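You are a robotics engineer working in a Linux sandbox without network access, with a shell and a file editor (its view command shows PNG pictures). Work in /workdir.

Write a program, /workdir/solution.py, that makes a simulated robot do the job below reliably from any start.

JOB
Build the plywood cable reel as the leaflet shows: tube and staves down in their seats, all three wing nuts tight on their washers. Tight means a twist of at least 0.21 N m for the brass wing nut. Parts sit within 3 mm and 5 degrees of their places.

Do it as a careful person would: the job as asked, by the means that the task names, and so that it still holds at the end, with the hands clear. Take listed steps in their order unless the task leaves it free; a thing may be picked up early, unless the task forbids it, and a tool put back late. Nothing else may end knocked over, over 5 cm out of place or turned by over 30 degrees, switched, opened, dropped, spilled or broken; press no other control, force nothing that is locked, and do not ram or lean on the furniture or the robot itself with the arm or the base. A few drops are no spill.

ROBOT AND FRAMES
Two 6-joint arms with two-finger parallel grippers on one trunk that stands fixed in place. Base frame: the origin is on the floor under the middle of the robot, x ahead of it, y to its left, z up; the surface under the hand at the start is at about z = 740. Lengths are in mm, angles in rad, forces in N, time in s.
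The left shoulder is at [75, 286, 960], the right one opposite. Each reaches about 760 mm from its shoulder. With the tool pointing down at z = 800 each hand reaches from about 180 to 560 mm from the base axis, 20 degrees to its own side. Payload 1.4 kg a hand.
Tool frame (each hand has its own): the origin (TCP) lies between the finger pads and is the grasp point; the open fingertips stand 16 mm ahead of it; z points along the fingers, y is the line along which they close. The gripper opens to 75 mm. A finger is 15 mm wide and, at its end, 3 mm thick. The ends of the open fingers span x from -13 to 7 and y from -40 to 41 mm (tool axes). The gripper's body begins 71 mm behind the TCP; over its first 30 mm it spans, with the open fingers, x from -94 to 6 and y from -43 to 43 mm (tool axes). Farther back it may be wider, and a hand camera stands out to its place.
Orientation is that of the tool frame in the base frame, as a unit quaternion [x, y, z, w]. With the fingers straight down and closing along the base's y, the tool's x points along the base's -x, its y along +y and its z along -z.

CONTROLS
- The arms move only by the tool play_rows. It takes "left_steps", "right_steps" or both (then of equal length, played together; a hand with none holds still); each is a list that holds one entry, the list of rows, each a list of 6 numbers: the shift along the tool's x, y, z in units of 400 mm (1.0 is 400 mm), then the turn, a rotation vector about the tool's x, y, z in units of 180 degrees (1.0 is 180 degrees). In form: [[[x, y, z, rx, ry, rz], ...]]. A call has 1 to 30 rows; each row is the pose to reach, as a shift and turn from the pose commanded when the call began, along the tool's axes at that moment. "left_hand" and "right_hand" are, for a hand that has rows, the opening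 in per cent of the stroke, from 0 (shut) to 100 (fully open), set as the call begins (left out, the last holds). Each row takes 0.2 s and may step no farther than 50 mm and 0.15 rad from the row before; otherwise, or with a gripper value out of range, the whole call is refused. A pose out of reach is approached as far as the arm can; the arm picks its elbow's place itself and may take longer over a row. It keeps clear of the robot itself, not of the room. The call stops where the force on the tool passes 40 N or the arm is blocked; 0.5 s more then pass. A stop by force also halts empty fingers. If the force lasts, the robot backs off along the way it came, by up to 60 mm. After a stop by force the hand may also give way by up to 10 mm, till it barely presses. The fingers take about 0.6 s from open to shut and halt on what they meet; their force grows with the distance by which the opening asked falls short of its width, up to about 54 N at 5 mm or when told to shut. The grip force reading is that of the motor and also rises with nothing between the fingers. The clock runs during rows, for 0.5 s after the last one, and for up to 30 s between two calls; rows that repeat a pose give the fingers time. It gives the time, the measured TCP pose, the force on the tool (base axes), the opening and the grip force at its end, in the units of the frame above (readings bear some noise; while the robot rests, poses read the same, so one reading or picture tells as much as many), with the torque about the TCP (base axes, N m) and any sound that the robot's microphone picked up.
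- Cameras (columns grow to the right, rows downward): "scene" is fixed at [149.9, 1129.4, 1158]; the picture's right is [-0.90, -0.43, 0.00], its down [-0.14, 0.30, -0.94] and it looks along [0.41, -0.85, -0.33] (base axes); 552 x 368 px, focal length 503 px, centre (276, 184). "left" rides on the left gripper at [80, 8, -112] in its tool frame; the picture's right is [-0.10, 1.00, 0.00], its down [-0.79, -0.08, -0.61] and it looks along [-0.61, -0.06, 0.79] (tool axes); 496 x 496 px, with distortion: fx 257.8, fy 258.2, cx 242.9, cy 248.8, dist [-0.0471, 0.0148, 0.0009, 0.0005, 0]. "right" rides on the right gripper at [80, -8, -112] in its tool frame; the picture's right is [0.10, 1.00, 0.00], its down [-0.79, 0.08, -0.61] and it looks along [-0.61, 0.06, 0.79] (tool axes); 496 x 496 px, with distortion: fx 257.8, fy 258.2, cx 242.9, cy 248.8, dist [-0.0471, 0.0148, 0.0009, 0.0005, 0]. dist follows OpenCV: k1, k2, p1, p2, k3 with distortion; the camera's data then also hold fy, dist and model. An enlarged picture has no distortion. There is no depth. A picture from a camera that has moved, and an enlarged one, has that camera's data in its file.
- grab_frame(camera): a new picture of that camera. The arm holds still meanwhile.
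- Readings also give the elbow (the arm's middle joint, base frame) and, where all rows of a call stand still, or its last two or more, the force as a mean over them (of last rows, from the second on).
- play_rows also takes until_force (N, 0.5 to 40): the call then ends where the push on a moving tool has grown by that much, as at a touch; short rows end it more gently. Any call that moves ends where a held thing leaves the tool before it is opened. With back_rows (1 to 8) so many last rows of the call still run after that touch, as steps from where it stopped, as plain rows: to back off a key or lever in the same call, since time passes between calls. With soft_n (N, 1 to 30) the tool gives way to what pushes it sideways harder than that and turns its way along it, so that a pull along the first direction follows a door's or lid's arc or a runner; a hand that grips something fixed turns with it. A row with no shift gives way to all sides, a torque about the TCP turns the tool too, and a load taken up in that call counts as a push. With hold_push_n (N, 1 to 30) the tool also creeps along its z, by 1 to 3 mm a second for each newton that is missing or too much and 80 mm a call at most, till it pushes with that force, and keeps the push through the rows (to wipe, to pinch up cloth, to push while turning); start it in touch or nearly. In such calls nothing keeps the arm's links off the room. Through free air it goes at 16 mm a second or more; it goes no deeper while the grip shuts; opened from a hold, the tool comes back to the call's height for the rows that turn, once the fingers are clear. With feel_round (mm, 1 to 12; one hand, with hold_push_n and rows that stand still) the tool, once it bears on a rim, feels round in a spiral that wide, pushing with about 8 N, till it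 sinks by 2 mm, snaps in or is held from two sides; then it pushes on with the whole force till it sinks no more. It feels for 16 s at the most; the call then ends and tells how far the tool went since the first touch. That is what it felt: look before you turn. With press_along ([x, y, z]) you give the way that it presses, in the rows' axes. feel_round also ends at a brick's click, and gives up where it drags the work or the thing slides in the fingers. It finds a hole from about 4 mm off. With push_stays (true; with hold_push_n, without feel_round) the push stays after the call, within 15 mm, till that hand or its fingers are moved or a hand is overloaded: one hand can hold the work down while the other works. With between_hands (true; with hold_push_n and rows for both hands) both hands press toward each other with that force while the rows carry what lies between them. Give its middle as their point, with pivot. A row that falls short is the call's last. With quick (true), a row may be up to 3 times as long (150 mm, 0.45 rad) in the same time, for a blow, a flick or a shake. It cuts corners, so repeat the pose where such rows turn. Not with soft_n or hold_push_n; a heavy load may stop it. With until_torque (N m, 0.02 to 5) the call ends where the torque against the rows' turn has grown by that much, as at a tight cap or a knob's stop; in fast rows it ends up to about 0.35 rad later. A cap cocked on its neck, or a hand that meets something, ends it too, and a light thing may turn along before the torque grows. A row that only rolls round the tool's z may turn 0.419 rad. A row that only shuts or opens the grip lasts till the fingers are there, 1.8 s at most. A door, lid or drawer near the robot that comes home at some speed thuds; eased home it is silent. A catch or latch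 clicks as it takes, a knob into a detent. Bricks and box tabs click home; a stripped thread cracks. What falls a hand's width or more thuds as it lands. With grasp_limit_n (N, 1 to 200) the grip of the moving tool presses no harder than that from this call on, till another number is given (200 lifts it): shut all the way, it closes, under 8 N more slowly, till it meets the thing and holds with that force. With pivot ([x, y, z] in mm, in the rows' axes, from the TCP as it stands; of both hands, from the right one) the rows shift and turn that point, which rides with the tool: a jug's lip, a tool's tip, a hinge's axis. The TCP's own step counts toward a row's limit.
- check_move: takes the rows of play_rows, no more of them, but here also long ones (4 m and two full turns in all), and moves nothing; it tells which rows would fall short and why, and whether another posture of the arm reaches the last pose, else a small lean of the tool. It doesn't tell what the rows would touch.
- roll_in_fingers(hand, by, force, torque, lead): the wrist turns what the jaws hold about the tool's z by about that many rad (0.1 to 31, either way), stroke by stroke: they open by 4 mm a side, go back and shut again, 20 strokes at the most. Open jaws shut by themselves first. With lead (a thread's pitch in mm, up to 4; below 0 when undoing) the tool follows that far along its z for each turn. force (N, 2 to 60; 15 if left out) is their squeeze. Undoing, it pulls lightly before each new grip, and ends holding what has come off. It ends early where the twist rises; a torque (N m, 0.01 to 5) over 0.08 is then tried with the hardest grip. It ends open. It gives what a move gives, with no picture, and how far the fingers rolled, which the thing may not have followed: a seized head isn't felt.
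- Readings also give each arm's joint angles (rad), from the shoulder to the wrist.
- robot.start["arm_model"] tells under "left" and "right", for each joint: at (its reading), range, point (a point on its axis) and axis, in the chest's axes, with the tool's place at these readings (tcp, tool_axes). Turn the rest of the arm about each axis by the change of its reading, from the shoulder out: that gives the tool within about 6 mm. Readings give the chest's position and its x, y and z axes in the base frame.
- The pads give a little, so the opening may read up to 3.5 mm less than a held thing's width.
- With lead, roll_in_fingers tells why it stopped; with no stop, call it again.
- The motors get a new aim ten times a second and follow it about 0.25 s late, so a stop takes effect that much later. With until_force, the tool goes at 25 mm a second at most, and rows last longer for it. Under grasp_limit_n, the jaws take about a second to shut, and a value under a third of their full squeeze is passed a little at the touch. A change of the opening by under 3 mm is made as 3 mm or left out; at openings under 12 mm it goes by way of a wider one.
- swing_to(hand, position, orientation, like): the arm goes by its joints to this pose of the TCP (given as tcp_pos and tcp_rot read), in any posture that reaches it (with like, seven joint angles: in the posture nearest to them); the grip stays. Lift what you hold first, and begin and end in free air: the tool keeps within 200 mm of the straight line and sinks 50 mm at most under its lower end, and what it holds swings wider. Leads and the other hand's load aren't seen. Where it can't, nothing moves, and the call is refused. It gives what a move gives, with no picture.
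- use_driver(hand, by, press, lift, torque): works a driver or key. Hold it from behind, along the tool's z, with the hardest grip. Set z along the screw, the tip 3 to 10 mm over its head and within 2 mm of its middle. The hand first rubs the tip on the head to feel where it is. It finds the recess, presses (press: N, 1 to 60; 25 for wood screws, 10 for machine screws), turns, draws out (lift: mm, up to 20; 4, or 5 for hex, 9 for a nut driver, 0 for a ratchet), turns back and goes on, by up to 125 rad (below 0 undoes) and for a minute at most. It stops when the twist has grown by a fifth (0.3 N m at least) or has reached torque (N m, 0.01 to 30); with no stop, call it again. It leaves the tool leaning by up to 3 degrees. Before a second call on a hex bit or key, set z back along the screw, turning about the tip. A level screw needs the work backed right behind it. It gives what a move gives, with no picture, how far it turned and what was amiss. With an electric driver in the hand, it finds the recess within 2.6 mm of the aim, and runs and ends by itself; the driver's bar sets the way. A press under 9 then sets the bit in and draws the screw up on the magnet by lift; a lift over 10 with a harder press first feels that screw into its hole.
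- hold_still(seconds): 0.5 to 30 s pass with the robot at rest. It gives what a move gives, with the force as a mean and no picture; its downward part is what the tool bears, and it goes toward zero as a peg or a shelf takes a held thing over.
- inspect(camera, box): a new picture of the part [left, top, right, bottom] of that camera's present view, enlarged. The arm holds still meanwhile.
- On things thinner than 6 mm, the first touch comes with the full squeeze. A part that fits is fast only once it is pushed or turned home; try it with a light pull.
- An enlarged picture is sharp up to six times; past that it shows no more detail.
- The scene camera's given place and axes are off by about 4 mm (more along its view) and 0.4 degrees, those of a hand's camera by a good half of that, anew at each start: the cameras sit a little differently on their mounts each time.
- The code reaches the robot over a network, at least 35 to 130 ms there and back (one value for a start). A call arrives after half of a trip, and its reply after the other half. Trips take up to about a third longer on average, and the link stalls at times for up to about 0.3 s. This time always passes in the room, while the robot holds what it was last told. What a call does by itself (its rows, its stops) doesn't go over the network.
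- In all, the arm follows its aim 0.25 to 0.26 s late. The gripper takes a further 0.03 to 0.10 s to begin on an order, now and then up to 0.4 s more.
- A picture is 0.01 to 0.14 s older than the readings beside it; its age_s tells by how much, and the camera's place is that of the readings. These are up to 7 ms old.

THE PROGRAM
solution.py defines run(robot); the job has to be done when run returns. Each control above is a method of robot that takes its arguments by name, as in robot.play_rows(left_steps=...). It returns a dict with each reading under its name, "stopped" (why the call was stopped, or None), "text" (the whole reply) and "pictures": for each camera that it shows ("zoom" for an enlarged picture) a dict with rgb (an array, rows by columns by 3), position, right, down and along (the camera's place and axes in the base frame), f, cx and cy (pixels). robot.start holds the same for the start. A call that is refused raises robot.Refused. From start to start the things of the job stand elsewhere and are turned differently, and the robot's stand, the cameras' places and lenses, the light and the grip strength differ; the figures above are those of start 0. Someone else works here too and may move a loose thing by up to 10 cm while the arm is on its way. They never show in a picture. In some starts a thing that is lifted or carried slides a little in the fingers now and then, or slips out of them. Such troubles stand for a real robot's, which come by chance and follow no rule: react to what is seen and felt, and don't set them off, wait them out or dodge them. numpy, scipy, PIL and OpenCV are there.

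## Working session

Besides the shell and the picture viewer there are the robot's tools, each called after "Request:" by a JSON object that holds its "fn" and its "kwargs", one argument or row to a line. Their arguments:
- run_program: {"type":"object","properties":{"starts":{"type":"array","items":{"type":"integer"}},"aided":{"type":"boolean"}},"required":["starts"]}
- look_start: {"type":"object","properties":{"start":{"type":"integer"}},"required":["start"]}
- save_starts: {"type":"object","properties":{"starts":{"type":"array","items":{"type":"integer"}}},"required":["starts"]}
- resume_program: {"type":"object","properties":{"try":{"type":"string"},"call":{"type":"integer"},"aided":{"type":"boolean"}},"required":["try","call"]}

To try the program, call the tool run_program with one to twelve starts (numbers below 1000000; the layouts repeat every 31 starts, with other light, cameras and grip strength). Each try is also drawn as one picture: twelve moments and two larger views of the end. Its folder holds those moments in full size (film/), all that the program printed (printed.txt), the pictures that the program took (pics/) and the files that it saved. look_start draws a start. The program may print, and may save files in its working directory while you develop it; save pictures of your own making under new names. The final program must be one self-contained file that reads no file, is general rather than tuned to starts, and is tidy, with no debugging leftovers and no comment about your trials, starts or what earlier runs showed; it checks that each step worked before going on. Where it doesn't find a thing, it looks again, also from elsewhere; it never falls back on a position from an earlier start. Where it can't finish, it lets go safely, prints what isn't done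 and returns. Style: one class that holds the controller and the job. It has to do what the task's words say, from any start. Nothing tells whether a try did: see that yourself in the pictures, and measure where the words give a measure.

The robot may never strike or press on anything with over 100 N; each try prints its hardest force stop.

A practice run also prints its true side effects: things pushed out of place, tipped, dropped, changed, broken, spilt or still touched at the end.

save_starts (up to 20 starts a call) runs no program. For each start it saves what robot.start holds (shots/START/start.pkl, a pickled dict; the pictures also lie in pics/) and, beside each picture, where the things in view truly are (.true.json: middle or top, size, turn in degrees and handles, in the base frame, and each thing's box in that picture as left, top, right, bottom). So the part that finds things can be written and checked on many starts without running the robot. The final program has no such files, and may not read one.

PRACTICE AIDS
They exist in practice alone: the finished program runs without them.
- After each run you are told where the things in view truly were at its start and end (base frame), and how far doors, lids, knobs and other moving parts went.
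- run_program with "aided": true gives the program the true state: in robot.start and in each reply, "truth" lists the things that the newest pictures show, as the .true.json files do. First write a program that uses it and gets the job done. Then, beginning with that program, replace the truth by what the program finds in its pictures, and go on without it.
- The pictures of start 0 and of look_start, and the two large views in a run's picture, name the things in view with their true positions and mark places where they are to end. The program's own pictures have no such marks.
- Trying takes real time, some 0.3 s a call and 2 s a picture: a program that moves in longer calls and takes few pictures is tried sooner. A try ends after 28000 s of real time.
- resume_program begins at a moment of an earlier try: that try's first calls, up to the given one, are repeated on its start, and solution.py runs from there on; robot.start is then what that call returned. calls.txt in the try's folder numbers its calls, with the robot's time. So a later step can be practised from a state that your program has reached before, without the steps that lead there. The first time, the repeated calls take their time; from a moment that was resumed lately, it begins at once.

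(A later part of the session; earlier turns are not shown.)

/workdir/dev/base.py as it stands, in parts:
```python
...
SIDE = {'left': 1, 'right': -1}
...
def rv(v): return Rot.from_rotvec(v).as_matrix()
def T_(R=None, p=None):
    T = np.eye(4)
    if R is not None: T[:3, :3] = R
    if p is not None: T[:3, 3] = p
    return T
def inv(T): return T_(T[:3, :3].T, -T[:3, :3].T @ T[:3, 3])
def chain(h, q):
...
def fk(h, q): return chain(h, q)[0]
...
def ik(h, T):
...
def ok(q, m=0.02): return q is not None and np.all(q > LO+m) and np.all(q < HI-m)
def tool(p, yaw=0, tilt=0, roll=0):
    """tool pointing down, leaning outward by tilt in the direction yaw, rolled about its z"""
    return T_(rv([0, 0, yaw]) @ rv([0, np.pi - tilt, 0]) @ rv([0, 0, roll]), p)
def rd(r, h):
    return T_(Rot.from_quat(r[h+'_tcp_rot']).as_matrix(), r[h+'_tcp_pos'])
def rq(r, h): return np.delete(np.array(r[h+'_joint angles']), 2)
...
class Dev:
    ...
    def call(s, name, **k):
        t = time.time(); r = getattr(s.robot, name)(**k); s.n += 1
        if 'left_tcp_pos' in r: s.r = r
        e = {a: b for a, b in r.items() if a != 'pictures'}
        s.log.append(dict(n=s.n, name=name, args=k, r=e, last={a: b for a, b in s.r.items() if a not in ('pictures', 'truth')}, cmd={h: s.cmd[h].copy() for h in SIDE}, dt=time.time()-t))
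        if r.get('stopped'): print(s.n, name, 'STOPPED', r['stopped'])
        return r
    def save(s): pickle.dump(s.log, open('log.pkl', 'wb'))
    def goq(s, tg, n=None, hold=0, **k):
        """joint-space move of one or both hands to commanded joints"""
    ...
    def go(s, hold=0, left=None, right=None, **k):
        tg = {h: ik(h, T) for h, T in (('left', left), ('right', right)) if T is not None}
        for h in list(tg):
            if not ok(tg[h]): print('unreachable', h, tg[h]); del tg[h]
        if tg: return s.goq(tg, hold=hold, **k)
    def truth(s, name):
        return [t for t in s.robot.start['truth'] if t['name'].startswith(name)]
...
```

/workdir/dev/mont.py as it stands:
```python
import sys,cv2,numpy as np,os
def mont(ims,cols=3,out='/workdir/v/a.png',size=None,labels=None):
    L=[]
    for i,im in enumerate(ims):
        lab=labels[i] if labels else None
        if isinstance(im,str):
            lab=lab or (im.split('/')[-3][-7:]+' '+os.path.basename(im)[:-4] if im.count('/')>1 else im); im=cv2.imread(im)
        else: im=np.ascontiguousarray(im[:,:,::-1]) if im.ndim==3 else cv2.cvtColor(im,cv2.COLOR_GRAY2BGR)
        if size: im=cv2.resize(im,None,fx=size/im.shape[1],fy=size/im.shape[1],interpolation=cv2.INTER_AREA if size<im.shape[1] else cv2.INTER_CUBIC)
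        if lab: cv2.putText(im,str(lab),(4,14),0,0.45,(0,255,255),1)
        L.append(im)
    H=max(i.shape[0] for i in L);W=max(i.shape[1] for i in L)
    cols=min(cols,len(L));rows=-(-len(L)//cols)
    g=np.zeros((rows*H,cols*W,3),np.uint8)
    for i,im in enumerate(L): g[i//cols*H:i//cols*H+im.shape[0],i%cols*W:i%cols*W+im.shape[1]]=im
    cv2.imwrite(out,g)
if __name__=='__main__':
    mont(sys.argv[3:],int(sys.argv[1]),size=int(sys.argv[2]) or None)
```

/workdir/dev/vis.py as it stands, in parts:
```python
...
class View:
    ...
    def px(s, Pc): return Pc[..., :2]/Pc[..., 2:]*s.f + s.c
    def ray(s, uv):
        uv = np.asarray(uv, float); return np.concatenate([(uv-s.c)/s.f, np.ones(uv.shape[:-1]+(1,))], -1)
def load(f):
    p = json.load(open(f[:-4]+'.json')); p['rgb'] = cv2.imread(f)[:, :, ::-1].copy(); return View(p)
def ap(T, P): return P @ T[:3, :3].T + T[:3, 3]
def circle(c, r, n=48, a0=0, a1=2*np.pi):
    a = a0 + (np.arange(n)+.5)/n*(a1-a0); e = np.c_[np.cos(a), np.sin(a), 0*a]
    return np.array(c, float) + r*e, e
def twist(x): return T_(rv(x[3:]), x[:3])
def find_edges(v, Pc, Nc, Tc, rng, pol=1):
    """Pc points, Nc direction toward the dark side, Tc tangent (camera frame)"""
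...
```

View /workdir/v/a.png

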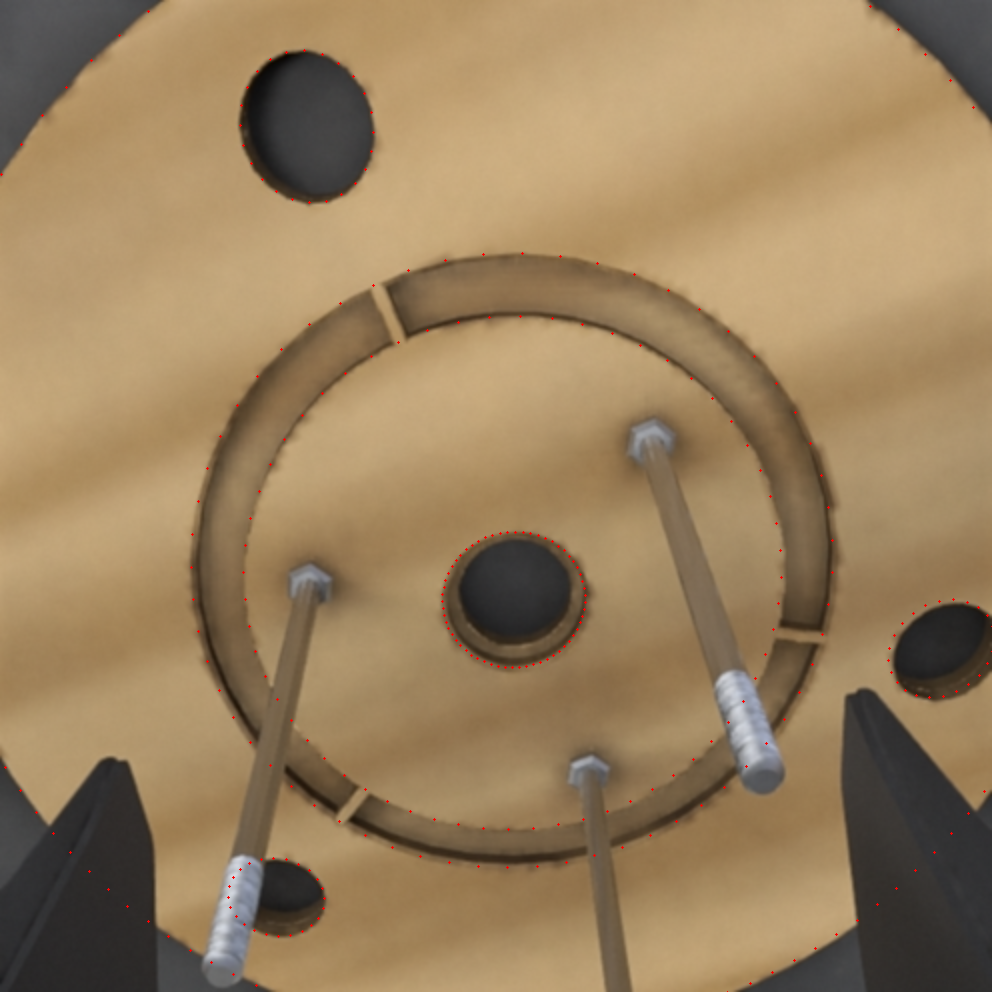

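```bash
cd /workdir; cat > dev/e2.py <<'EOF'
def run(robot):
    d = Dev(robot); rng = np.random.default_rng(int(robot.start['left_tcp_pos'][0]*10))
    c = np.array(d.truth('bottom')[0]['centre']); c[2] = 758
    X = {}
    for h in SIDE:
        p = robot.start['pictures'][h]
        X[h] = inv(rd(robot.start, h)) @ T_(np.array([p['right'], p['down'], p['along']]).T, p['position'])
    def sample(h):
        while True:
            s = SIDE[h]
            pos = [rng.uniform(200, 560), rng.uniform(130, 520) if s > 0 else rng.uniform(-400, -110), rng.uniform(960, 1150)]
            T = T_(Rot.random(random_state=rng).as_matrix(), pos)
            if T[2, 2] > -0.2: continue
            C = T @ X[h]; pc = (inv(C) @ np.r_[c, 1])[:3]
            if pc[2] < 250 or C[2, 3] < 1000: continue
            u = pc[:2]/pc[2]*258 + [243, 249]; r = 134/pc[2]*258
            if not (r+10 < u[0] < 486-r and r*.8+10 < u[1] < 235-r*.6): continue
            q = ik(h, T)
            if not ok(q, .08): continue
            q0 = ik(h, d.cmd[h]); good = True
            for t in np.linspace(0.2, 1, 6):
                F, P, A, _ = chain(h, q0+(q-q0)*t)
                if F[2, 3] < 950 or F[1, 3]*s < 90 or F[0, 3] < 190 or F[0, 3] > 600 or P[4, 1]*s < 100 or P[4, 2] < 1000: good = False
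            if good and np.abs(q-q0).max() < 2.2: return q, u, r
    d.go(left=tool([300, 250, 990]), right=tool([300, -250, 990]), left_hand=0, right_hand=0)
    for i in range(16):
        S = {h: sample(h) for h in SIDE}
        d.goq({h: S[h][0] for h in SIDE}, hold=2)
        for h in SIDE:
            q, u, r = S[h]; r = r + 35
            d.call('inspect', camera=h, box=[int(x) for x in np.clip([u[0]-r, u[1]-r, u[0]+r, u[1]+r], 0, 496)])
    d.save()
EOF
sed -i 's/st = {h+._steps.: \[\[row(s.cmd\[h\], fk(h, q0\[h\] + (tg\[h\]-q0\[h\])\*min(1, (i+1)\/n))) for i in range(n+hold)\]\] for h in tg}/if n+hold > 30:\n            s.goq({h: (q0[h]+tg[h])\/2 for h in tg}); return s.goq(tg, hold=hold, **k)\n        &/' dev/base.py; cat dev/base.py dev/e2.py > solution.py; grep -n -A3 "n+hold > 30" solution.py
```

```text
81:        if n+hold > 30:
82-            s.goq({h: (q0[h]+tg[h])/2 for h in tg}); return s.goq(tg, hold=hold, **k)
83-        st = {h+'_steps': [[row(s.cmd[h], fk(h, q0[h] + (tg[h]-q0[h])*min(1, (i+1)/n))) for i in range(n+hold)]] for h in tg}
84-        for h in tg: s.cmd[h] = fk(h, tg[h])
```

Request:
{"fn": "run_program", "kwargs": {
  "starts": [2,6,8,20],
  "aided": true
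}}

```text
start 2: the program ran to its end; ended at 66 s after 49 calls; force stops 0; side effects: none; picture: runs/006_start2/film.png
truly, at the start (base frame, mm): bottom flange with tie rods middle [517.0, 209.0, 820.0], turned -91.0 degrees; arbor tube middle [655.0, 444.0, 808.0], turned -86.0 degrees; drum stave middle [319.0, -189.0, 803.0], turned 177.0 degrees; drum stave middle [416.0, -269.0, 803.0], turned -19.0 degrees; drum stave middle [598.0, -256.0, 803.0], turned -113.0 degrees; top flange middle [434.0, 553.0, 766.0], turned 146.0 degrees; hub plate middle [604.0, -15.0, 748.0], turned -94.0 degrees; wide washer middle [378.0, 29.0, 757.0], turned -84.0 degrees; wide washer middle [383.0, -15.0, 757.0], turned -84.0 degrees; wide washer middle [388.0, -59.0, 757.0], turned -84.0 degrees; brass wing nut middle [459.0, -161.0, 745.0], turned 1.0 degrees; brass wing nut middle [508.0, 15.0, 745.0], turned 130.0 degrees; brass wing nut middle [540.0, -133.0, 745.0], turned 88.0 degrees; hardware board middle [348.0, -19.0, 748.0], turned -84.0 degrees; flange rest middle [437.0, 484.0, 752.0], turned -89.0 degrees
truly, at the end (base frame, mm): bottom flange with tie rods middle [517.0, 209.0, 820.0], turned -91.0 degrees; arbor tube middle [655.0, 444.0, 808.0], turned -86.0 degrees; drum stave middle [319.0, -189.0, 803.0], turned 177.0 degrees; drum stave middle [416.0, -269.0, 803.0], turned -19.0 degrees; drum stave middle [598.0, -256.0, 803.0], turned -113.0 degrees; top flange middle [434.0, 553.0, 766.0], turned 146.0 degrees; hub plate middle [604.0, -15.0, 748.0], turned -94.0 degrees; wide washer middle [378.0, 29.0, 757.0], turned -84.0 degrees; wide washer middle [383.0, -15.0, 757.0], turned -84.0 degrees; wide washer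 middle [388.0, -59.0, 757.0], turned -84.0 degrees; brass wing nut middle [459.0, -161.0, 745.0], turned 1.0 degrees; brass wing nut middle [508.0, 15.0, 745.0], turned 130.0 degrees; brass wing nut middle [540.0, -133.0, 745.0], turned 88.0 degrees; hardware board middle [348.0, -19.0, 748.0], turned -84.0 degrees; flange rest middle [437.0, 484.0, 752.0], turned -89.0 degrees

start 6: the program ran to its end; ended at 67 s after 49 calls; force stops 0; side effects: none; picture: runs/006_start6/film.png
truly, at the start (base frame, mm): bottom flange with tie rods middle [430.0, 224.0, 820.0], turned -87.0 degrees; arbor tube middle [607.0, 238.0, 808.0], turned -102.0 degrees; drum stave middle [293.0, -270.0, 803.0], turned -143.0 degrees; drum stave middle [386.0, -182.0, 803.0], turned 0.0 degrees; drum stave middle [564.0, -226.0, 803.0], turned 102.0 degrees; top flange middle [437.0, 551.0, 768.0], turned 79.0 degrees; hub plate middle [517.0, 5.0, 748.0], turned 178.0 degrees; wide washer middle [391.0, 12.0, 757.0], turned -94.0 degrees; wide washer middle [389.0, -32.0, 757.0], turned -94.0 degrees; wide washer middle [386.0, -76.0, 757.0], turned -94.0 degrees; brass wing nut middle [246.0, 22.0, 745.0], turned 11.0 degrees; brass wing nut middle [572.0, -122.0, 745.0], turned -46.0 degrees; brass wing nut middle [223.0, -126.0, 745.0], turned -115.0 degrees; hardware board middle [354.0, -30.0, 748.0], turned -94.0 degrees; flange rest middle [457.0, 496.0, 752.0], turned -79.0 degrees
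truly, at the end (base frame, mm): bottom flange with tie rods middle [430.0, 224.0, 820.0], turned -87.0 degrees; arbor tube middle [607.0, 238.0, 808.0], turned -102.0 degrees; drum stave middle [293.0, -270.0, 803.0], turned -143.0 degrees; drum stave middle [386.0, -182.0, 803.0], turned 0.0 degrees; drum stave middle [564.0, -226.0, 803.0], turned 102.0 degrees; top flange middle [437.0, 551.0, 768.0], turned 79.0 degrees; hub plate middle [517.0, 5.0, 748.0], turned 178.0 degrees; wide washer middle [391.0, 12.0, 757.0], turned -94.0 degrees; wide washer middle [389.0, -32.0, 757.0], turned -94.0 degrees; wide washer middle [386.0, -76.0, 757.0], turned -94.0 degrees; brass wing nut middle [246.0, 22.0, 745.0], turned 11.0 degrees; brass wing nut middle [572.0, -122.0, 745.0], turned -46.0 degrees; brass wing nut middle [223.0, -126.0, 745.0], turned -115.0 degrees; flange rest middle [457.0, 496.0, 752.0], turned -79.0 degrees; hardware board middle [354.0, -30.0, 748.0], turned -94.0 degrees

start 8: the program ran to its end; ended at 71 s after 49 calls; force stops 0; side effects: none; picture: runs/006_start8/film.png
truly, at the start (base frame, mm): bottom flange with tie rods middle [476.0, 170.0, 820.0], turned -79.0 degrees; arbor tube middle [730.0, -50.0, 808.0], turned 169.0 degrees; drum stave middle [651.0, -311.0, 803.0], turned 171.0 degrees; drum stave middle [390.0, -225.0, 803.0], turned -160.0 degrees; drum stave middle [522.0, -267.0, 803.0], turned -4.0 degrees; top flange middle [474.0, 501.0, 768.0], turned -91.0 degrees; hub plate middle [605.0, -81.0, 748.0], turned -84.0 degrees; wide washer middle [450.0, -31.0, 757.0], turned -90.0 degrees; wide washer middle [450.0, -75.0, 757.0], turned -90.0 degrees; wide washer middle [450.0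, -119.0, 757.0], turned -90.0 degrees; brass wing nut middle [331.0, -111.0, 745.0], turned 67.0 degrees; brass wing nut middle [403.0, -103.0, 753.0], turned -145.0 degrees; brass wing nut middle [504.0, -169.0, 745.0], turned -176.0 degrees; hardware board middle [415.0, -75.0, 748.0], turned -90.0 degrees; flange rest middle [470.0, 453.0, 752.0], turned -101.0 degrees
truly, at the end (base frame, mm): bottom flange with tie rods middle [476.0, 170.0, 820.0], turned -79.0 degrees; arbor tube middle [730.0, -50.0, 808.0], turned 169.0 degrees; drum stave middle [651.0, -311.0, 803.0], turned 171.0 degrees; drum stave middle [390.0, -225.0, 803.0], turned -160.0 degrees; drum stave middle [522.0, -267.0, 803.0], turned -4.0 degrees; top flange middle [474.0, 501.0, 768.0], turned -91.0 degrees; hub plate middle [605.0, -81.0, 748.0], turned -84.0 degrees; wide washer middle [450.0, -31.0, 757.0], turned -90.0 degrees; wide washer middle [450.0, -75.0, 757.0], turned -90.0 degrees; wide washer middle [450.0, -119.0, 757.0], turned -90.0 degrees; brass wing nut middle [331.0, -111.0, 745.0], turned 67.0 degrees; brass wing nut middle [403.0, -103.0, 753.0], turned -145.0 degrees; brass wing nut middle [504.0, -169.0, 745.0], turned -176.0 degrees; flange rest middle [470.0, 453.0, 752.0], turned -101.0 degrees; hardware board middle [415.0, -75.0, 748.0], turned -90.0 degrees

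start 20: the program ran to its end; ended at 63 s after 49 calls; force stops 0; side effects: none; picture: runs/006_start20/film.png
truly, at the start (base frame, mm): bottom flange with tie rods middle [460.0, 209.0, 820.0], turned 2.0 degrees; arbor tube middle [649.0, 292.0, 808.0], turned -135.0 degrees; drum stave middle [339.0, -207.0, 803.0], turned 21.0 degrees; drum stave middle [512.0, -305.0, 803.0], turned 9.0 degrees; drum stave middle [649.0, -257.0, 803.0], turned 5.0 degrees; top flange middle [486.0, 539.0, 768.0], turned -82.0 degrees; hub plate middle [585.0, -16.0, 748.0], turned 82.0 degrees; wide washer middle [383.0, 6.0, 757.0], turned -82.0 degrees; wide washer middle [389.0, -38.0, 757.0], turned -82.0 degrees; wide washer middle [395.0, -81.0, 757.0], turned -82.0 degrees; brass wing nut middle [501.0, -150.0, 745.0], turned 13.0 degrees; brass wing nut middle [478.0, -89.0, 745.0], turned -153.0 degrees; brass wing nut middle [434.0, -166.0, 745.0], turned 153.0 degrees; hardware board middle [354.0, -42.0, 748.0], turned -82.0 degrees
truly, at the end (base frame, mm): bottom flange with tie rods middle [460.0, 209.0, 820.0], turned 2.0 degrees; arbor tube middle [649.0, 292.0, 808.0], turned -135.0 degrees; drum stave middle [339.0, -207.0, 803.0], turned 21.0 degrees; drum stave middle [512.0, -305.0, 803.0], turned 9.0 degrees; drum stave middle [649.0, -257.0, 803.0], turned 5.0 degrees; top flange middle [486.0, 539.0, 768.0], turned -82.0 degrees; hub plate middle [585.0, -16.0, 748.0], turned 82.0 degrees; wide washer middle [383.0, 6.0, 757.0], turned -82.0 degrees; wide washer middle [389.0, -38.0, 757.0], turned -82.0 degrees; wide washer middle [395.0, -81.0, 757.0], turned -82.0 degrees; brass wing nut middle [501.0, -150.0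, 745.0], turned 13.0 degrees; brass wing nut middle [478.0, -89.0, 745.0], turned -153.0 degrees; brass wing nut middle [434.0, -166.0, 745.0], turned 153.0 degrees; hardware board middle [354.0, -42.0, 748.0], turned -82.0 degrees
```

```bash
cd /workdir; cat >> dev/vis.py <<'EOF'
def wood(rgb):
    f = cv2.GaussianBlur(rgb.astype(np.float32), (0, 0), 1) + 6
    r, g, b = f[..., 0], f[..., 1], f[..., 2]
    return ((r-b)/r > .22) & (r > g*1.04) & (r > 50)
def flange_edges(bottom=True):
    out = []
    P, e = circle([0, 0, 0], 134, 120); out.append((P, e, e))
    for k in range(3):
        a = k*2*np.pi/3; P, e = circle([105*np.cos(a), 105*np.sin(a), 0], 12.9, 20); out.append((P, -e, e))
    for r, sg, n in ((74.7, -1, 48), (62.7, 1, 48), (16.8, -1, 20)):
        P, e = circle([0, 0, 0], r, n); out.append((P, sg*e, e))
    P, N, E = [np.vstack(x) for x in zip(*out)]
    return P, N, np.cross(E, [0, 0, 1])
def refine(v, T, M, rngs):
    P, N, Tt = M
    for rng in rngs:
        u, n, good, b = find_edges(v, ap(T, P), N@T[:3, :3].T, Tt@T[:3, :3].T, rng)
        for it in range(4):
            Pc = ap(T, P); r = ((u-v.px(Pc))*n).sum(1)
            g = np.c_[n/Pc[:, 2:], -(n*Pc[:, :2]).sum(1)/Pc[:, 2]**2]*v.f @ T[:3, :3]
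            J = np.c_[g, np.cross(P, g)]
            w = good/(1+(r/max(.4, rng/4))**2)
            H = J.T@(J*w[:, None]); x = np.linalg.solve(H+np.diag([1e-3]*3+[1]*3), J.T@(w*r)); T = T@twist(x)
    return T, (good & (abs(r) < 1)).mean(), H, r[good]
def pics_of(run):
    L = pickle.load(open(f'{run}/log.pkl', 'rb'))
    fs = sorted([f for f in glob.glob(f'{run}/pics/*.png') if not os.path.basename(f).startswith('000')], key=lambda f: int(os.path.basename(f).split('_')[0]))
    es = [e for e in L if e['name'] in ('inspect', 'grab_frame')]
    assert len(fs) == len(es), (len(fs), len(es))
    return L, list(zip(es, fs))
EOF
cat > dev/an2.py <<'EOF'
import sys; sys.path.insert(0,'/workdir/dev')
from vis import *
from mont import mont
out={}; ims=[]
for s in (2,6,8,20):
    run=f'runs/006_start{s}'; L,pp=pics_of(run)
    t=[t for t in json.load(open(f'shots/{s}/pics/000_scene.true.json'))['things'] if t['name'].startswith('bottom')][0]
    W=T_(rv([0,0,np.radians(t['yaw'])]),t['centre'][:2]+[758]); M=flange_edges(); out[s]=[]
    for e,f in pp:
        v=load(f); T=inv(v.T)@W; m=wood(v.rgb).astype(np.float32)-.5
        tm=np.zeros((496,496),np.float32)
        cv2.fillPoly(tm,[v.px(ap(T,circle([0,0,0],150)[0])).astype(np.int32)],-1); cv2.fillPoly(tm,[v.px(ap(T,circle([0,0,0],134)[0])).astype(np.int32)],1)
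        k=int(v.f*.13); sc=cv2.matchTemplate(cv2.copyMakeBorder(m,k,k,k,k,cv2.BORDER_CONSTANT,value=0),tm,cv2.TM_CCORR)
        dy,dx=np.array(np.unravel_index(sc.argmax(),sc.shape))-k
        u=v.px(T[:3,3]); a=v.ray(u); b=v.ray(u+[dx,dy]); a/=np.linalg.norm(a); b/=np.linalg.norm(b)
        T=T_(rv(np.cross(a,b)))@T
        best=None
        for yaw in (0,.06,-.06):
            x=refine(v,T@twist([0,0,0,0,0,yaw]),M,(12,8,6,4,3,2,2))
            if best is None or x[1]>best[1]: best=x
        T,q,H,r=best; C=W@inv(T); D=inv(v.T)@C; h=e['args']['camera']
        print(s,h,'%.2f'%q,np.round(C[:3,3]-v.T[:3,3],1),np.round(np.degrees(Rot.from_matrix(C[:3,:3]@v.T[:3,:3].T).as_rotvec()),2),rq(e['last'],h).round(2)) if s==2 else None
        out[s].append(dict(h=h,q=rq(e['last'],h),qc=ik(h,e['cmd'][h]),Tr=rd(e['last'],h),Cr=v.T,T=T,H=H,qual=q,W=W))
        if s==2 and len(ims)<8:
            im=v.rgb.copy()
            for u in v.px(ap(T,M[0])): cv2.circle(im,tuple(int(x+.5) for x in u),1,(255,0,0),-1)
            ims.append(im)
    print(s,[round(o['qual'],2) for o in out[s]])
pickle.dump(out,open('v/cal.pkl','wb')); mont(ims,4,size=330)
EOF
python3 dev/an2.py 2>&1 | sed 's/np.float64//g'
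```

```text
2 left 0.64 [-0.5 12.4 -0.8] [ 1.08 -0.22 -3.12] [-0.14 -1.13  2.63  0.56  1.19  1.23]
2 right 0.62 [-153.1   46.    -0.4] [  1.52   3.2  -19.5 ] [ 0.22  0.33  1.37  0.76  0.97 -0.65]
2 left 0.80 [ 82.  106.5   4.3] [ -0.84  -0.5  -31.14] [-0.65 -0.12  2.12  1.08  0.96  1.1 ]
2 right 0.64 [-169.3   74.3   -3.1] [  1.79   3.1  -20.41] [ 0.24 -0.03  1.91  0.72  1.11 -1.13]
2 left 0.63 [-3.  22.1 -1.3] [ 0.95 -0.52 -4.45] [-0.15 -1.04  2.23  0.9   1.08  1.67]
2 right 0.15 [100. -38.  -7.] [ 0.96 -1.97 13.56] [-0.02 -0.92  2.4   0.73  0.7  -1.87]
2 left 0.56 [-16.8  62.   -1.3] [  1.57   0.94 -14.69] [ 0.41 -0.55  2.51  0.33  1.96  1.7 ]
2 right 0.15 [-92.8  11.8  44.3] [-1.19 -3.06 -8.49] [ 0.06  0.34  1.42  1.37  0.68 -1.42]
2 left 0.65 [ -20.6 -139.     4.9] [ 1.51  0.68 16.85] [ 0.98 -0.98  2.28  1.36  2.43  0.1 ]
2 right 0.64 [ 25.1 -17.2  -2.5] [-0.74  3.15  3.68] [ 0.56 -0.57  2.19  0.55  1.43 -0.4 ]
2 left 0.81 [128.7  70.2   4. ] [ -0.74  -0.77 -30.99] [-0.9   0.01  2.18  0.81  0.75  1.55]
2 right 0.64 [ 9.5 -5.9  8.6] [1.63 3.01 0.77] [0.14 0.21 1.43 1.22 0.92 0.26]
2 left 0.64 [-19.8 104.5   3.6] [  0.49   0.76 -25.63] [0.3  0.11 1.41 1.37 1.57 1.2 ]
2 right 0.64 [ 23.6 -14.8   8.2] [1.59 3.13 2.46] [0.15 0.1  1.57 1.15 0.92 0.38]
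2 left 0.62 [17.9 11.1  5.4] [-0.34 -0.88 -6.86] [-0.68 -0.04  2.33  0.73  0.66  1.94]
2 right 0.16 [ 42.3 -70.2  19.4] [ 2.35 -4.91  6.47] [-0.79 -0.61  2.13  1.27  0.83 -0.84]
2 left 0.65 [  0.4 -50.6   2.9] [0.94 1.05 6.42] [ 0.37 -0.68  2.11  1.08  1.84  0.55]
2 right 0.18 [ 86.2 -21.4  37.5] [-0.76 -0.32  9.69] [-0.21 -0.29  2.28  0.22  0.65 -1.3 ]
2 left 0.64 [-40.6 -24.9   7.8] [-0.24 -1.8   7.36] [-0.87  0.43  1.78  1.39  0.7   1.87]
2 right 0.61 [-61.7  19.3   4. ] [ 1.71  3.   -8.24] [ 0.17  0.52  0.79  1.43  0.83 -0.34]
2 left 0.59 [ 7.1 17.6  2.9] [-0.44 -0.82 -3.61] [-0.79 -0.26  2.41  0.95  0.61  0.28]
2 right 0.67 [-0.4 -1.  10.2] [ 1.74  3.12 -1.9 ] [0.18 0.42 1.28 1.4  1.24 0.38]
2 left 0.18 [36.9 24.  26.1] [-1.21  3.19 -4.26] [-0.71 -0.16  1.83  1.09  0.76 -1.16]
2 right 0.65 [ 56.8 -36.1   8.6] [3.73 0.5  5.94] [-0.66 -0.77  2.57  1.1   0.44  1.34]
2 left 0.63 [106.9  79.2   1.3] [ -0.35  -1.37 -22.28] [-1.04  0.25  1.66  1.32  0.54  0.63]
2 right 0.67 [-50.1  14.1  11.9] [ 2.63  2.42 -9.53] [-0.03  0.48  1.57  1.04  0.72  1.15]
2 left 0.64 [38.5 54.2  3.2] [ 0.5   0.12 -9.35] [-0.44 -0.88  2.09  1.02  1.4  -1.04]
2 right 0.64 [-41.2  35.1   7.1] [ 2.45  2.49 -5.44] [-0.05 -0.35  2.26  0.72  1.01  0.54]
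2 left 0.44 [48.3 29.2  9.7] [ 0.38  0.4  -9.94] [-0.46  0.08  1.72  1.2   0.96 -0.89]
2 right 0.64 [-17.6  17.2   9.3] [ 2.09  2.62 -4.38] [ 0.09 -0.23  2.07  1.08  0.89  1.05]
2 left 0.62 [45.8 40.   3.5] [  0.37   0.23 -10.74] [-0.29 -0.38  1.82  1.01  1.14 -1.1 ]
2 right 0.65 [ 6.7 -1.6 11.4] [ 3.04  0.98 -2.16] [-0.39  0.    2.19  1.31  0.58  0.93]
2 [(0.64), (0.62), (0.8), (0.64), (0.63), (0.15), (0.56), (0.15), (0.65), (0.64), (0.81), (0.64), (0.64), (0.64), (0.62), (0.16), (0.65), (0.18), (0.64), (0.61), (0.59), (0.67), (0.18), (0.65), (0.63), (0.67), (0.64), (0.64), (0.44), (0.64), (0.62), (0.65)]
6 [(0.66), (0.36), (0.65), (0.66), (0.63), (0.67), (0.11), (0.67), (0.14), (0.19), (0.5), (0.31), (0.49), (0.67), (0.59), (0.83), (0.58), (0.68), (0.58), (0.69), (0.62), (0.34), (0.34), (0.8), (0.61), (0.32), (0.55), (0.82), (0.51), (0.7), (0.46), (0.67)]
8 [(0.64), (0.63), (0.62), (0.62), (0.61), (0.63), (0.55), (0.62), (0.52), (0.61), (0.11), (0.65), (0.61), (0.62), (0.62), (0.66), (0.61), (0.64), (0.61), (0.49), (0.63), (0.62), (0.65), (0.16), (0.12), (0.61), (0.66), (0.63), (0.6), (0.62), (0.54), (0.59)]
20 [(0.66), (0.62), (0.56), (0.62), (0.65), (0.16), (0.44), (0.64), (0.62), (0.64), (0.66), (0.16), (0.64), (0.65), (0.61), (0.63), (0.64), (0.62), (0.63), (0.22), (0.65), (0.14), (0.68), (0.61), (0.64), (0.64), (0.66), (0.63), (0.65), (0.64), (0.63), (0.64)]
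```

View /workdir/v/a.png

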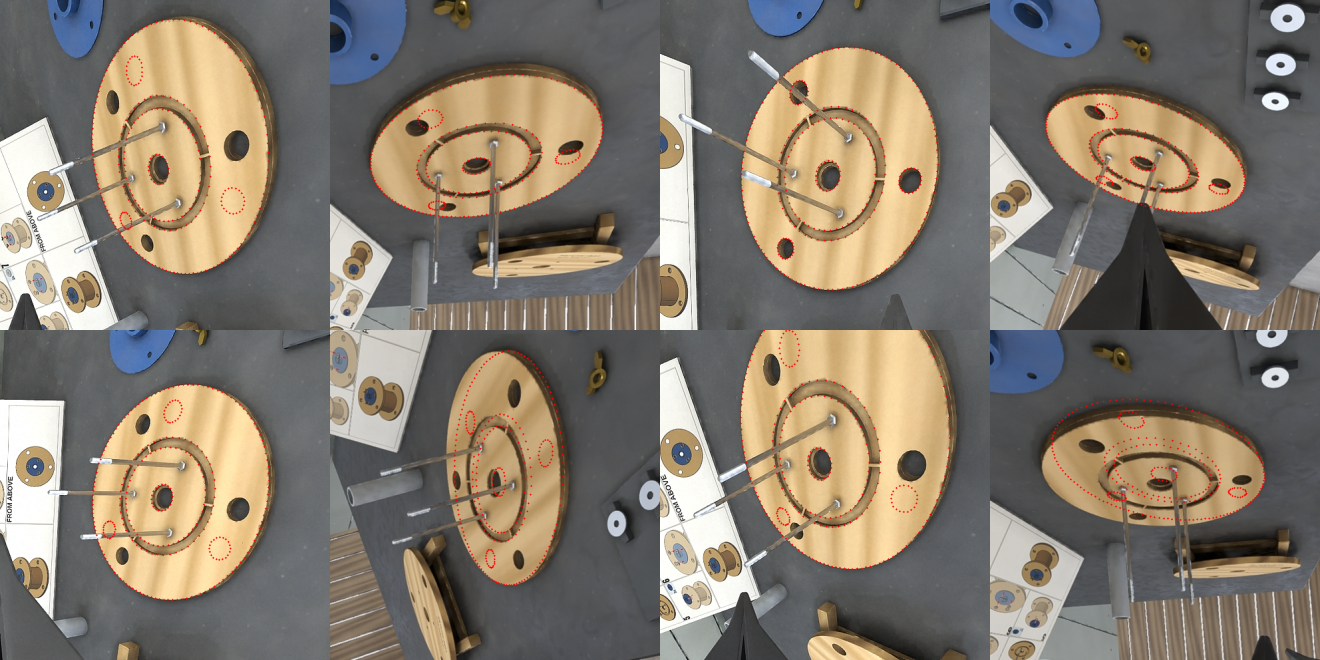

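```bash
cd /workdir; cat > dev/an2.py <<'EOF'
import sys; sys.path.insert(0,'/workdir/dev')
from vis import *
from mont import mont
out={}; ims=[]
for s in (2,6,8,20):
    run=f'runs/006_start{s}'; L,pp=pics_of(run)
    t=[t for t in json.load(open(f'shots/{s}/pics/000_scene.true.json'))['things'] if t['name'].startswith('bottom')][0]
    W=T_(rv([0,0,np.radians(t['yaw']-90)]),t['centre'][:2]+[758]); M=flange_edges(); out[s]=[]
    for e,f in pp:
        v=load(f); T=inv(v.T)@W; m=wood(v.rgb).astype(np.float32)-.5
        tm=np.zeros((496,496),np.float32)
        cv2.fillPoly(tm,[v.px(ap(T,circle([0,0,0],150)[0])).astype(np.int32)],-1); cv2.fillPoly(tm,[v.px(ap(T,circle([0,0,0],134)[0])).astype(np.int32)],1)
        k=int(v.f*.13); sc=cv2.matchTemplate(cv2.copyMakeBorder(m,k,k,k,k,cv2.BORDER_CONSTANT,value=0),tm,cv2.TM_CCORR)
        dy,dx=np.array(np.unravel_index(sc.argmax(),sc.shape))-k
        best=None
        for ox,oy in ((0,0),(8,0),(-8,0),(0,8),(0,-8)):
            u=v.px(T[:3,3]); a=v.ray(u); b=v.ray(u+[dx+ox,dy+oy]); a/=np.linalg.norm(a); b/=np.linalg.norm(b)
            x=refine(v,T_(rv(np.cross(a,b)))@T,M,(16,12,8,6,4,3,2,2))
            if best is None or x[1]>best[1]: best=x
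        T,q,H,r=best; C=W@inv(T); h=e['args']['camera']
        out[s].append(dict(h=h,q=rq(e['last'],h),qc=ik(h,e['cmd'][h]),Tr=rd(e['last'],h),Cr=v.T,T=T,H=H,qual=q,W=W))
    print(s,' '.join('%.2f'%o['qual'] for o in out[s]))
    for h in SIDE:
        E=np.array([np.r_[(o['W']@inv(o['T']))[:3,3]-o['Cr'][:3,3],np.degrees(Rot.from_matrix((o['W']@inv(o['T']))[:3,:3]@o['Cr'][:3,:3].T).as_rotvec())] for o in out[s] if o['h']==h and o['qual']>.7]); print(h,len(E),E.mean(0),E.std(0))
pickle.dump(out,open('v/cal.pkl','wb'))
EOF
python3 dev/an2.py
cat > dev/an3.py <<'EOF'
import sys; sys.path.insert(0,'/workdir/dev')
from vis import *
from scipy.optimize import least_squares
np.set_printoptions(precision=2,suppress=True,linewidth=220)
D=pickle.load(open('v/cal.pkl','rb'))
def grav(h,q):
    T,P,A,TT=chain(h,q); s=SIDE[h]
    com=[(0,[60,300*s,950],.15),(1,[80,300*s,1092],1.3),(2,[205,300*s,1277],1.0),(3,[380,300*s,1300],.45),(4,[400,300*s,1284],.4),(5,[470,300*s,1280],.6)]
    tau=np.zeros(6)
    for i,c,m in com:
        c=ap(TT[i],np.array(c,float))
        for j in range(i+1): tau[j]+=np.cross(c-P[j],[0,0,-9.81*m])@A[j]/1000
    return tau
def fit(obs,h,terms,show=True):
    X0=inv(fk(h,ik(h,obs[0]['Tr'])))@obs[0]['Cr']
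    X0=T_(Rot.from_matrix(np.array([(inv(o['Tr'])@o['Cr'])[:3,:3] for o in obs])).mean().as_matrix(),np.mean([(inv(o['Tr'])@o['Cr'])[:3,3] for o in obs],0))
    for o in obs:
        o['qq']=ik(h,o['Cr']@inv(X0)); o['tau']=grav(h,o['qq'])
        C=np.linalg.inv(o['H'])*4+np.diag([.2**2]*3+[.0007**2]*3); o['Lw']=np.linalg.cholesky(np.linalg.inv(C)).T
    sig={'off':[.03]*6,'cam':[2,2,2,.004,.004,.004],'W':[.5,.5,.3,1e-4,1e-4,.006],'flex':[.01]*6,'gain':[.02]*6,'back':[.005]*6,'gback':[.005]*6,'base':[2,2,2,.005,.005,.005],'tool':[3,3,3,.03,.03,.03]}
    S=np.concatenate([sig[t] for t in terms])
    def res(x,raw=False):
        p={t:(x*S)[6*i:6*i+6] for i,t in enumerate(terms)}; z=np.zeros(6); g=lambda k:p.get(k,z); R=[]
        for o in obs:
            q=o['qq']+g('off')+g('flex')*o['tau']+g('gain')*(o['qq']-[0,0,1.8,1,1.57,0])+g('back')*np.tanh((o['qc']-o['q'])/.003)+g('gback')*np.tanh(o['tau']/.05)
            B=T_(p=[60,300*SIDE[h],900])
            C=B@twist(g('base'))@inv(B)@fk(h,q)@twist(g('tool'))@X0@twist(g('cam'))
            E=inv(o['T'])@inv(C)@o['W']@twist(g('W')); e=np.r_[E[:3,3],Rot.from_matrix(E[:3,:3]).as_rotvec()]
            R.append(e*[1,1,1,57.3,57.3,57.3] if raw else o['Lw']@e)
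        return np.array(R) if raw else np.r_[np.concatenate(R),x]
    s=least_squares(res,np.zeros(len(S)),loss='soft_l1',f_scale=2,max_nfev=15)
    print(h,'+'.join(terms),'cost %.0f'%s.cost,'rms',np.sqrt((res(s.x,True)**2).mean(0)))
    if show:
        for i,t in enumerate(terms): print('     ',t,(s.x*S)[6*i:6*i+6]*([1,1,1,1e3,1e3,1e3] if t in('cam','W','base','tool') else 1e3))
if __name__=='__main__':
  for s in (2,8):
    for h in SIDE:
        obs=[o for o in D[s] if o['h']==h and o['qual']>.7]
        fit(obs,h,['off','cam','W'],False); fit(obs,h,['off','cam','W','flex'],False); fit(obs,h,['off','cam','W','flex','back','gback'],False);fit(obs,h,['off','cam','W','flex','gain','back','gback','base'])
EOF
python3 dev/an3.py
```

```text
2 0.82 0.82 0.81 0.81 0.81 0.81 0.72 0.80 0.81 0.81 0.82 0.81 0.80 0.80 0.81 0.79 0.82 0.78 0.83 0.83 0.79 0.80 0.78 0.78 0.80 0.83 0.79 0.78 0.79 0.81 0.80 0.82
left 16 [ 0.013 -2.179  2.725  0.268 -0.277 -0.868] [1.374 2.148 2.289 0.713 0.815 0.269]
right 16 [ 7.582 -3.472  3.778  1.95   2.422  0.211] [2.75  3.613 5.994 1.057 1.037 0.821]
6 0.80 0.84 0.78 0.81 0.77 0.81 0.68 0.84 0.73 0.87 0.64 0.79 0.71 0.82 0.78 0.83 0.76 0.83 0.75 0.84 0.75 0.80 0.56 0.83 0.78 0.82 0.69 0.83 0.65 0.86 0.56 0.80
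left 10 [ 2.33  -0.981 -0.686  1.671  0.145 -1.546] [3.807 3.911 4.308 0.566 0.341 0.247]
right 16 [ 4.315  4.32   2.094 -1.476 -1.816  1.696] [3.594 2.629 3.314 0.309 0.492 0.563]
8 0.83 0.81 0.82 0.80 0.76 0.80 0.74 0.79 0.67 0.79 0.77 0.79 0.79 0.79 0.79 0.79 0.80 0.81 0.81 0.77 0.76 0.80 0.78 0.78 0.71 0.76 0.82 0.79 0.79 0.80 0.68 0.76
left 14 [ 6.909 -0.871  7.339  2.794 -1.101 -6.386] [8.567 9.735 4.493 1.326 1.915 0.73 ]
right 16 [ 7.112  3.909  1.498 -1.549  2.661  0.35 ] [3.118 3.949 4.141 1.663 1.047 0.287]
20 0.81 0.81 0.71 0.80 0.81 0.35 0.80 0.81 0.81 0.79 0.81 0.79 0.80 0.83 0.81 0.79 0.83 0.79 0.79 0.84 0.78 0.20 0.90 0.79 0.79 0.80 0.83 0.81 0.82 0.81 0.79 0.80
left 16 [ 5.413 -1.456  3.74  -1.276  2.25   1.571] [3.84  4.343 2.729 1.029 0.597 0.37 ]
right 14 [ 6.715 -1.67  -3.862 -0.892  6.239 -1.414] [ 6.889  6.425 10.171  1.979  1.453  0.748]
left off+cam+W cost 368 rms [1.29 1.7  1.56 0.22 0.46 0.23]
left off+cam+W+flex cost 219 rms [0.64 0.85 1.06 0.27 0.28 0.25]
left off+cam+W+flex+back+gback cost 113 rms [0.42 0.72 0.44 0.25 0.2  0.19]
left off+cam+W+flex+gain+back+gback+base cost 34 rms [0.31 0.44 0.28 0.09 0.07 0.1 ]
      off [ -3.76   4.91   2.41  19.98 -10.61 -29.96]
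      cam [ 1.13  0.02  0.14  2.19 -0.25 -0.27]
      W [ 0.22 -0.09 -0.04  0.   -0.   -3.98]
      flex [-0.   -0.31 -0.08 -0.8  -1.2   0.08]
      gain [ -1.9    2.73  -7.04 -12.46  -5.43  -0.81]
      back [-2.51 -1.23 -1.56 -1.33 -0.8  -0.78]
      gback [-0.    4.53  0.07  2.06  0.48  0.44]
      base [  6.43  -1.7    1.83   0.04 -16.86   0.1 ]
right off+cam+W cost 336 rms [1.37 2.19 0.93 0.3  0.58 0.29]
right off+cam+W+flex cost 314 rms [2.02 4.05 1.68 0.16 0.44 0.21]
right off+cam+W+flex+back+gback cost 240 rms [2.05 3.49 1.6  0.24 0.4  0.14]
right off+cam+W+flex+gain+back+gback+base cost 49 rms [0.6  0.8  0.54 0.06 0.11 0.16]
      off [-24.2   12.77 -31.22  45.61 -56.06   3.51]
      cam [-0.5  -0.85  0.07  1.69 -1.55 -0.78]
      W [  0.34   0.16  -0.05  -0.01  -0.   -13.97]
      flex [ 0.   -0.52  6.16  0.93 -0.5  -0.18]
      gain [-6.91  1.94 -7.45 -0.99 -8.55  0.51]
      back [-2.91 -0.45  0.15 -0.48 -0.19 -0.31]
      gback [-0.    1.63 -0.86  1.04  3.23 -0.84]
      base [  5.65   2.53   2.08  -5.81 -14.97  -0.67]
left off+cam+W cost 236 rms [1.21 1.24 1.4  0.17 0.41 0.21]
left off+cam+W+flex cost 181 rms [0.48 0.76 1.09 0.19 0.43 0.21]
left off+cam+W+flex+back+gback cost 128 rms [0.73 1.03 0.69 0.25 0.24 0.15]
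left off+cam+W+flex+gain+back+gback+base cost 32 rms [0.25 0.3  0.27 0.06 0.08 0.08]
      off [   9.01    9.72  -18.98   11.64    1.71 -124.18]
      cam [-0.36  3.68  0.5   0.2  -2.56 -0.41]
      W [ 0.21 -0.13 -0.06  0.   -0.   -0.54]
      flex [ 0.   -0.57  4.97  5.53 -3.31 -0.24]
      gain [-3.72  2.32 -3.77  4.93 -7.91 -0.27]
      back [-2.6  -0.79 -1.35 -0.66  0.01 -0.55]
      gback [-0.    5.23 -0.51  0.05  0.96 -1.17]
      base [  7.15  -1.45   3.16  -0.02 -17.72  -0.25]
right off+cam+W cost 357 rms [1.75 2.42 1.68 0.15 0.39 0.18]
right off+cam+W+flex cost 406 rms [2.75 3.91 2.31 0.26 0.3  0.22]
right off+cam+W+flex+back+gback cost 371 rms [2.79 4.26 2.11 0.36 0.29 0.24]
right off+cam+W+flex+gain+back+gback+base cost 324 rms [2.61 3.26 1.75 0.39 0.26 0.48]
      off [ -4.31  32.27 -12.3   41.56   4.2   -9.64]
      cam [ 0.55 -0.15  1.09  1.31  1.58  0.65]
      W [ 0.14  0.08 -0.02 -0.    0.   -1.99]
      flex [-0.    0.22 -1.2   2.97 -2.03 -0.06]
      gain [-10.8  -11.91  -5.19   1.17   3.72   5.07]
      back [-1.14 -1.79 -0.67 -0.63 -0.57 -1.11]
      gback [-0.    4.36 -0.34  1.   -1.97 -0.29]
      base [ 2.    1.69  1.   -2.77 -2.14 -0.12]
```

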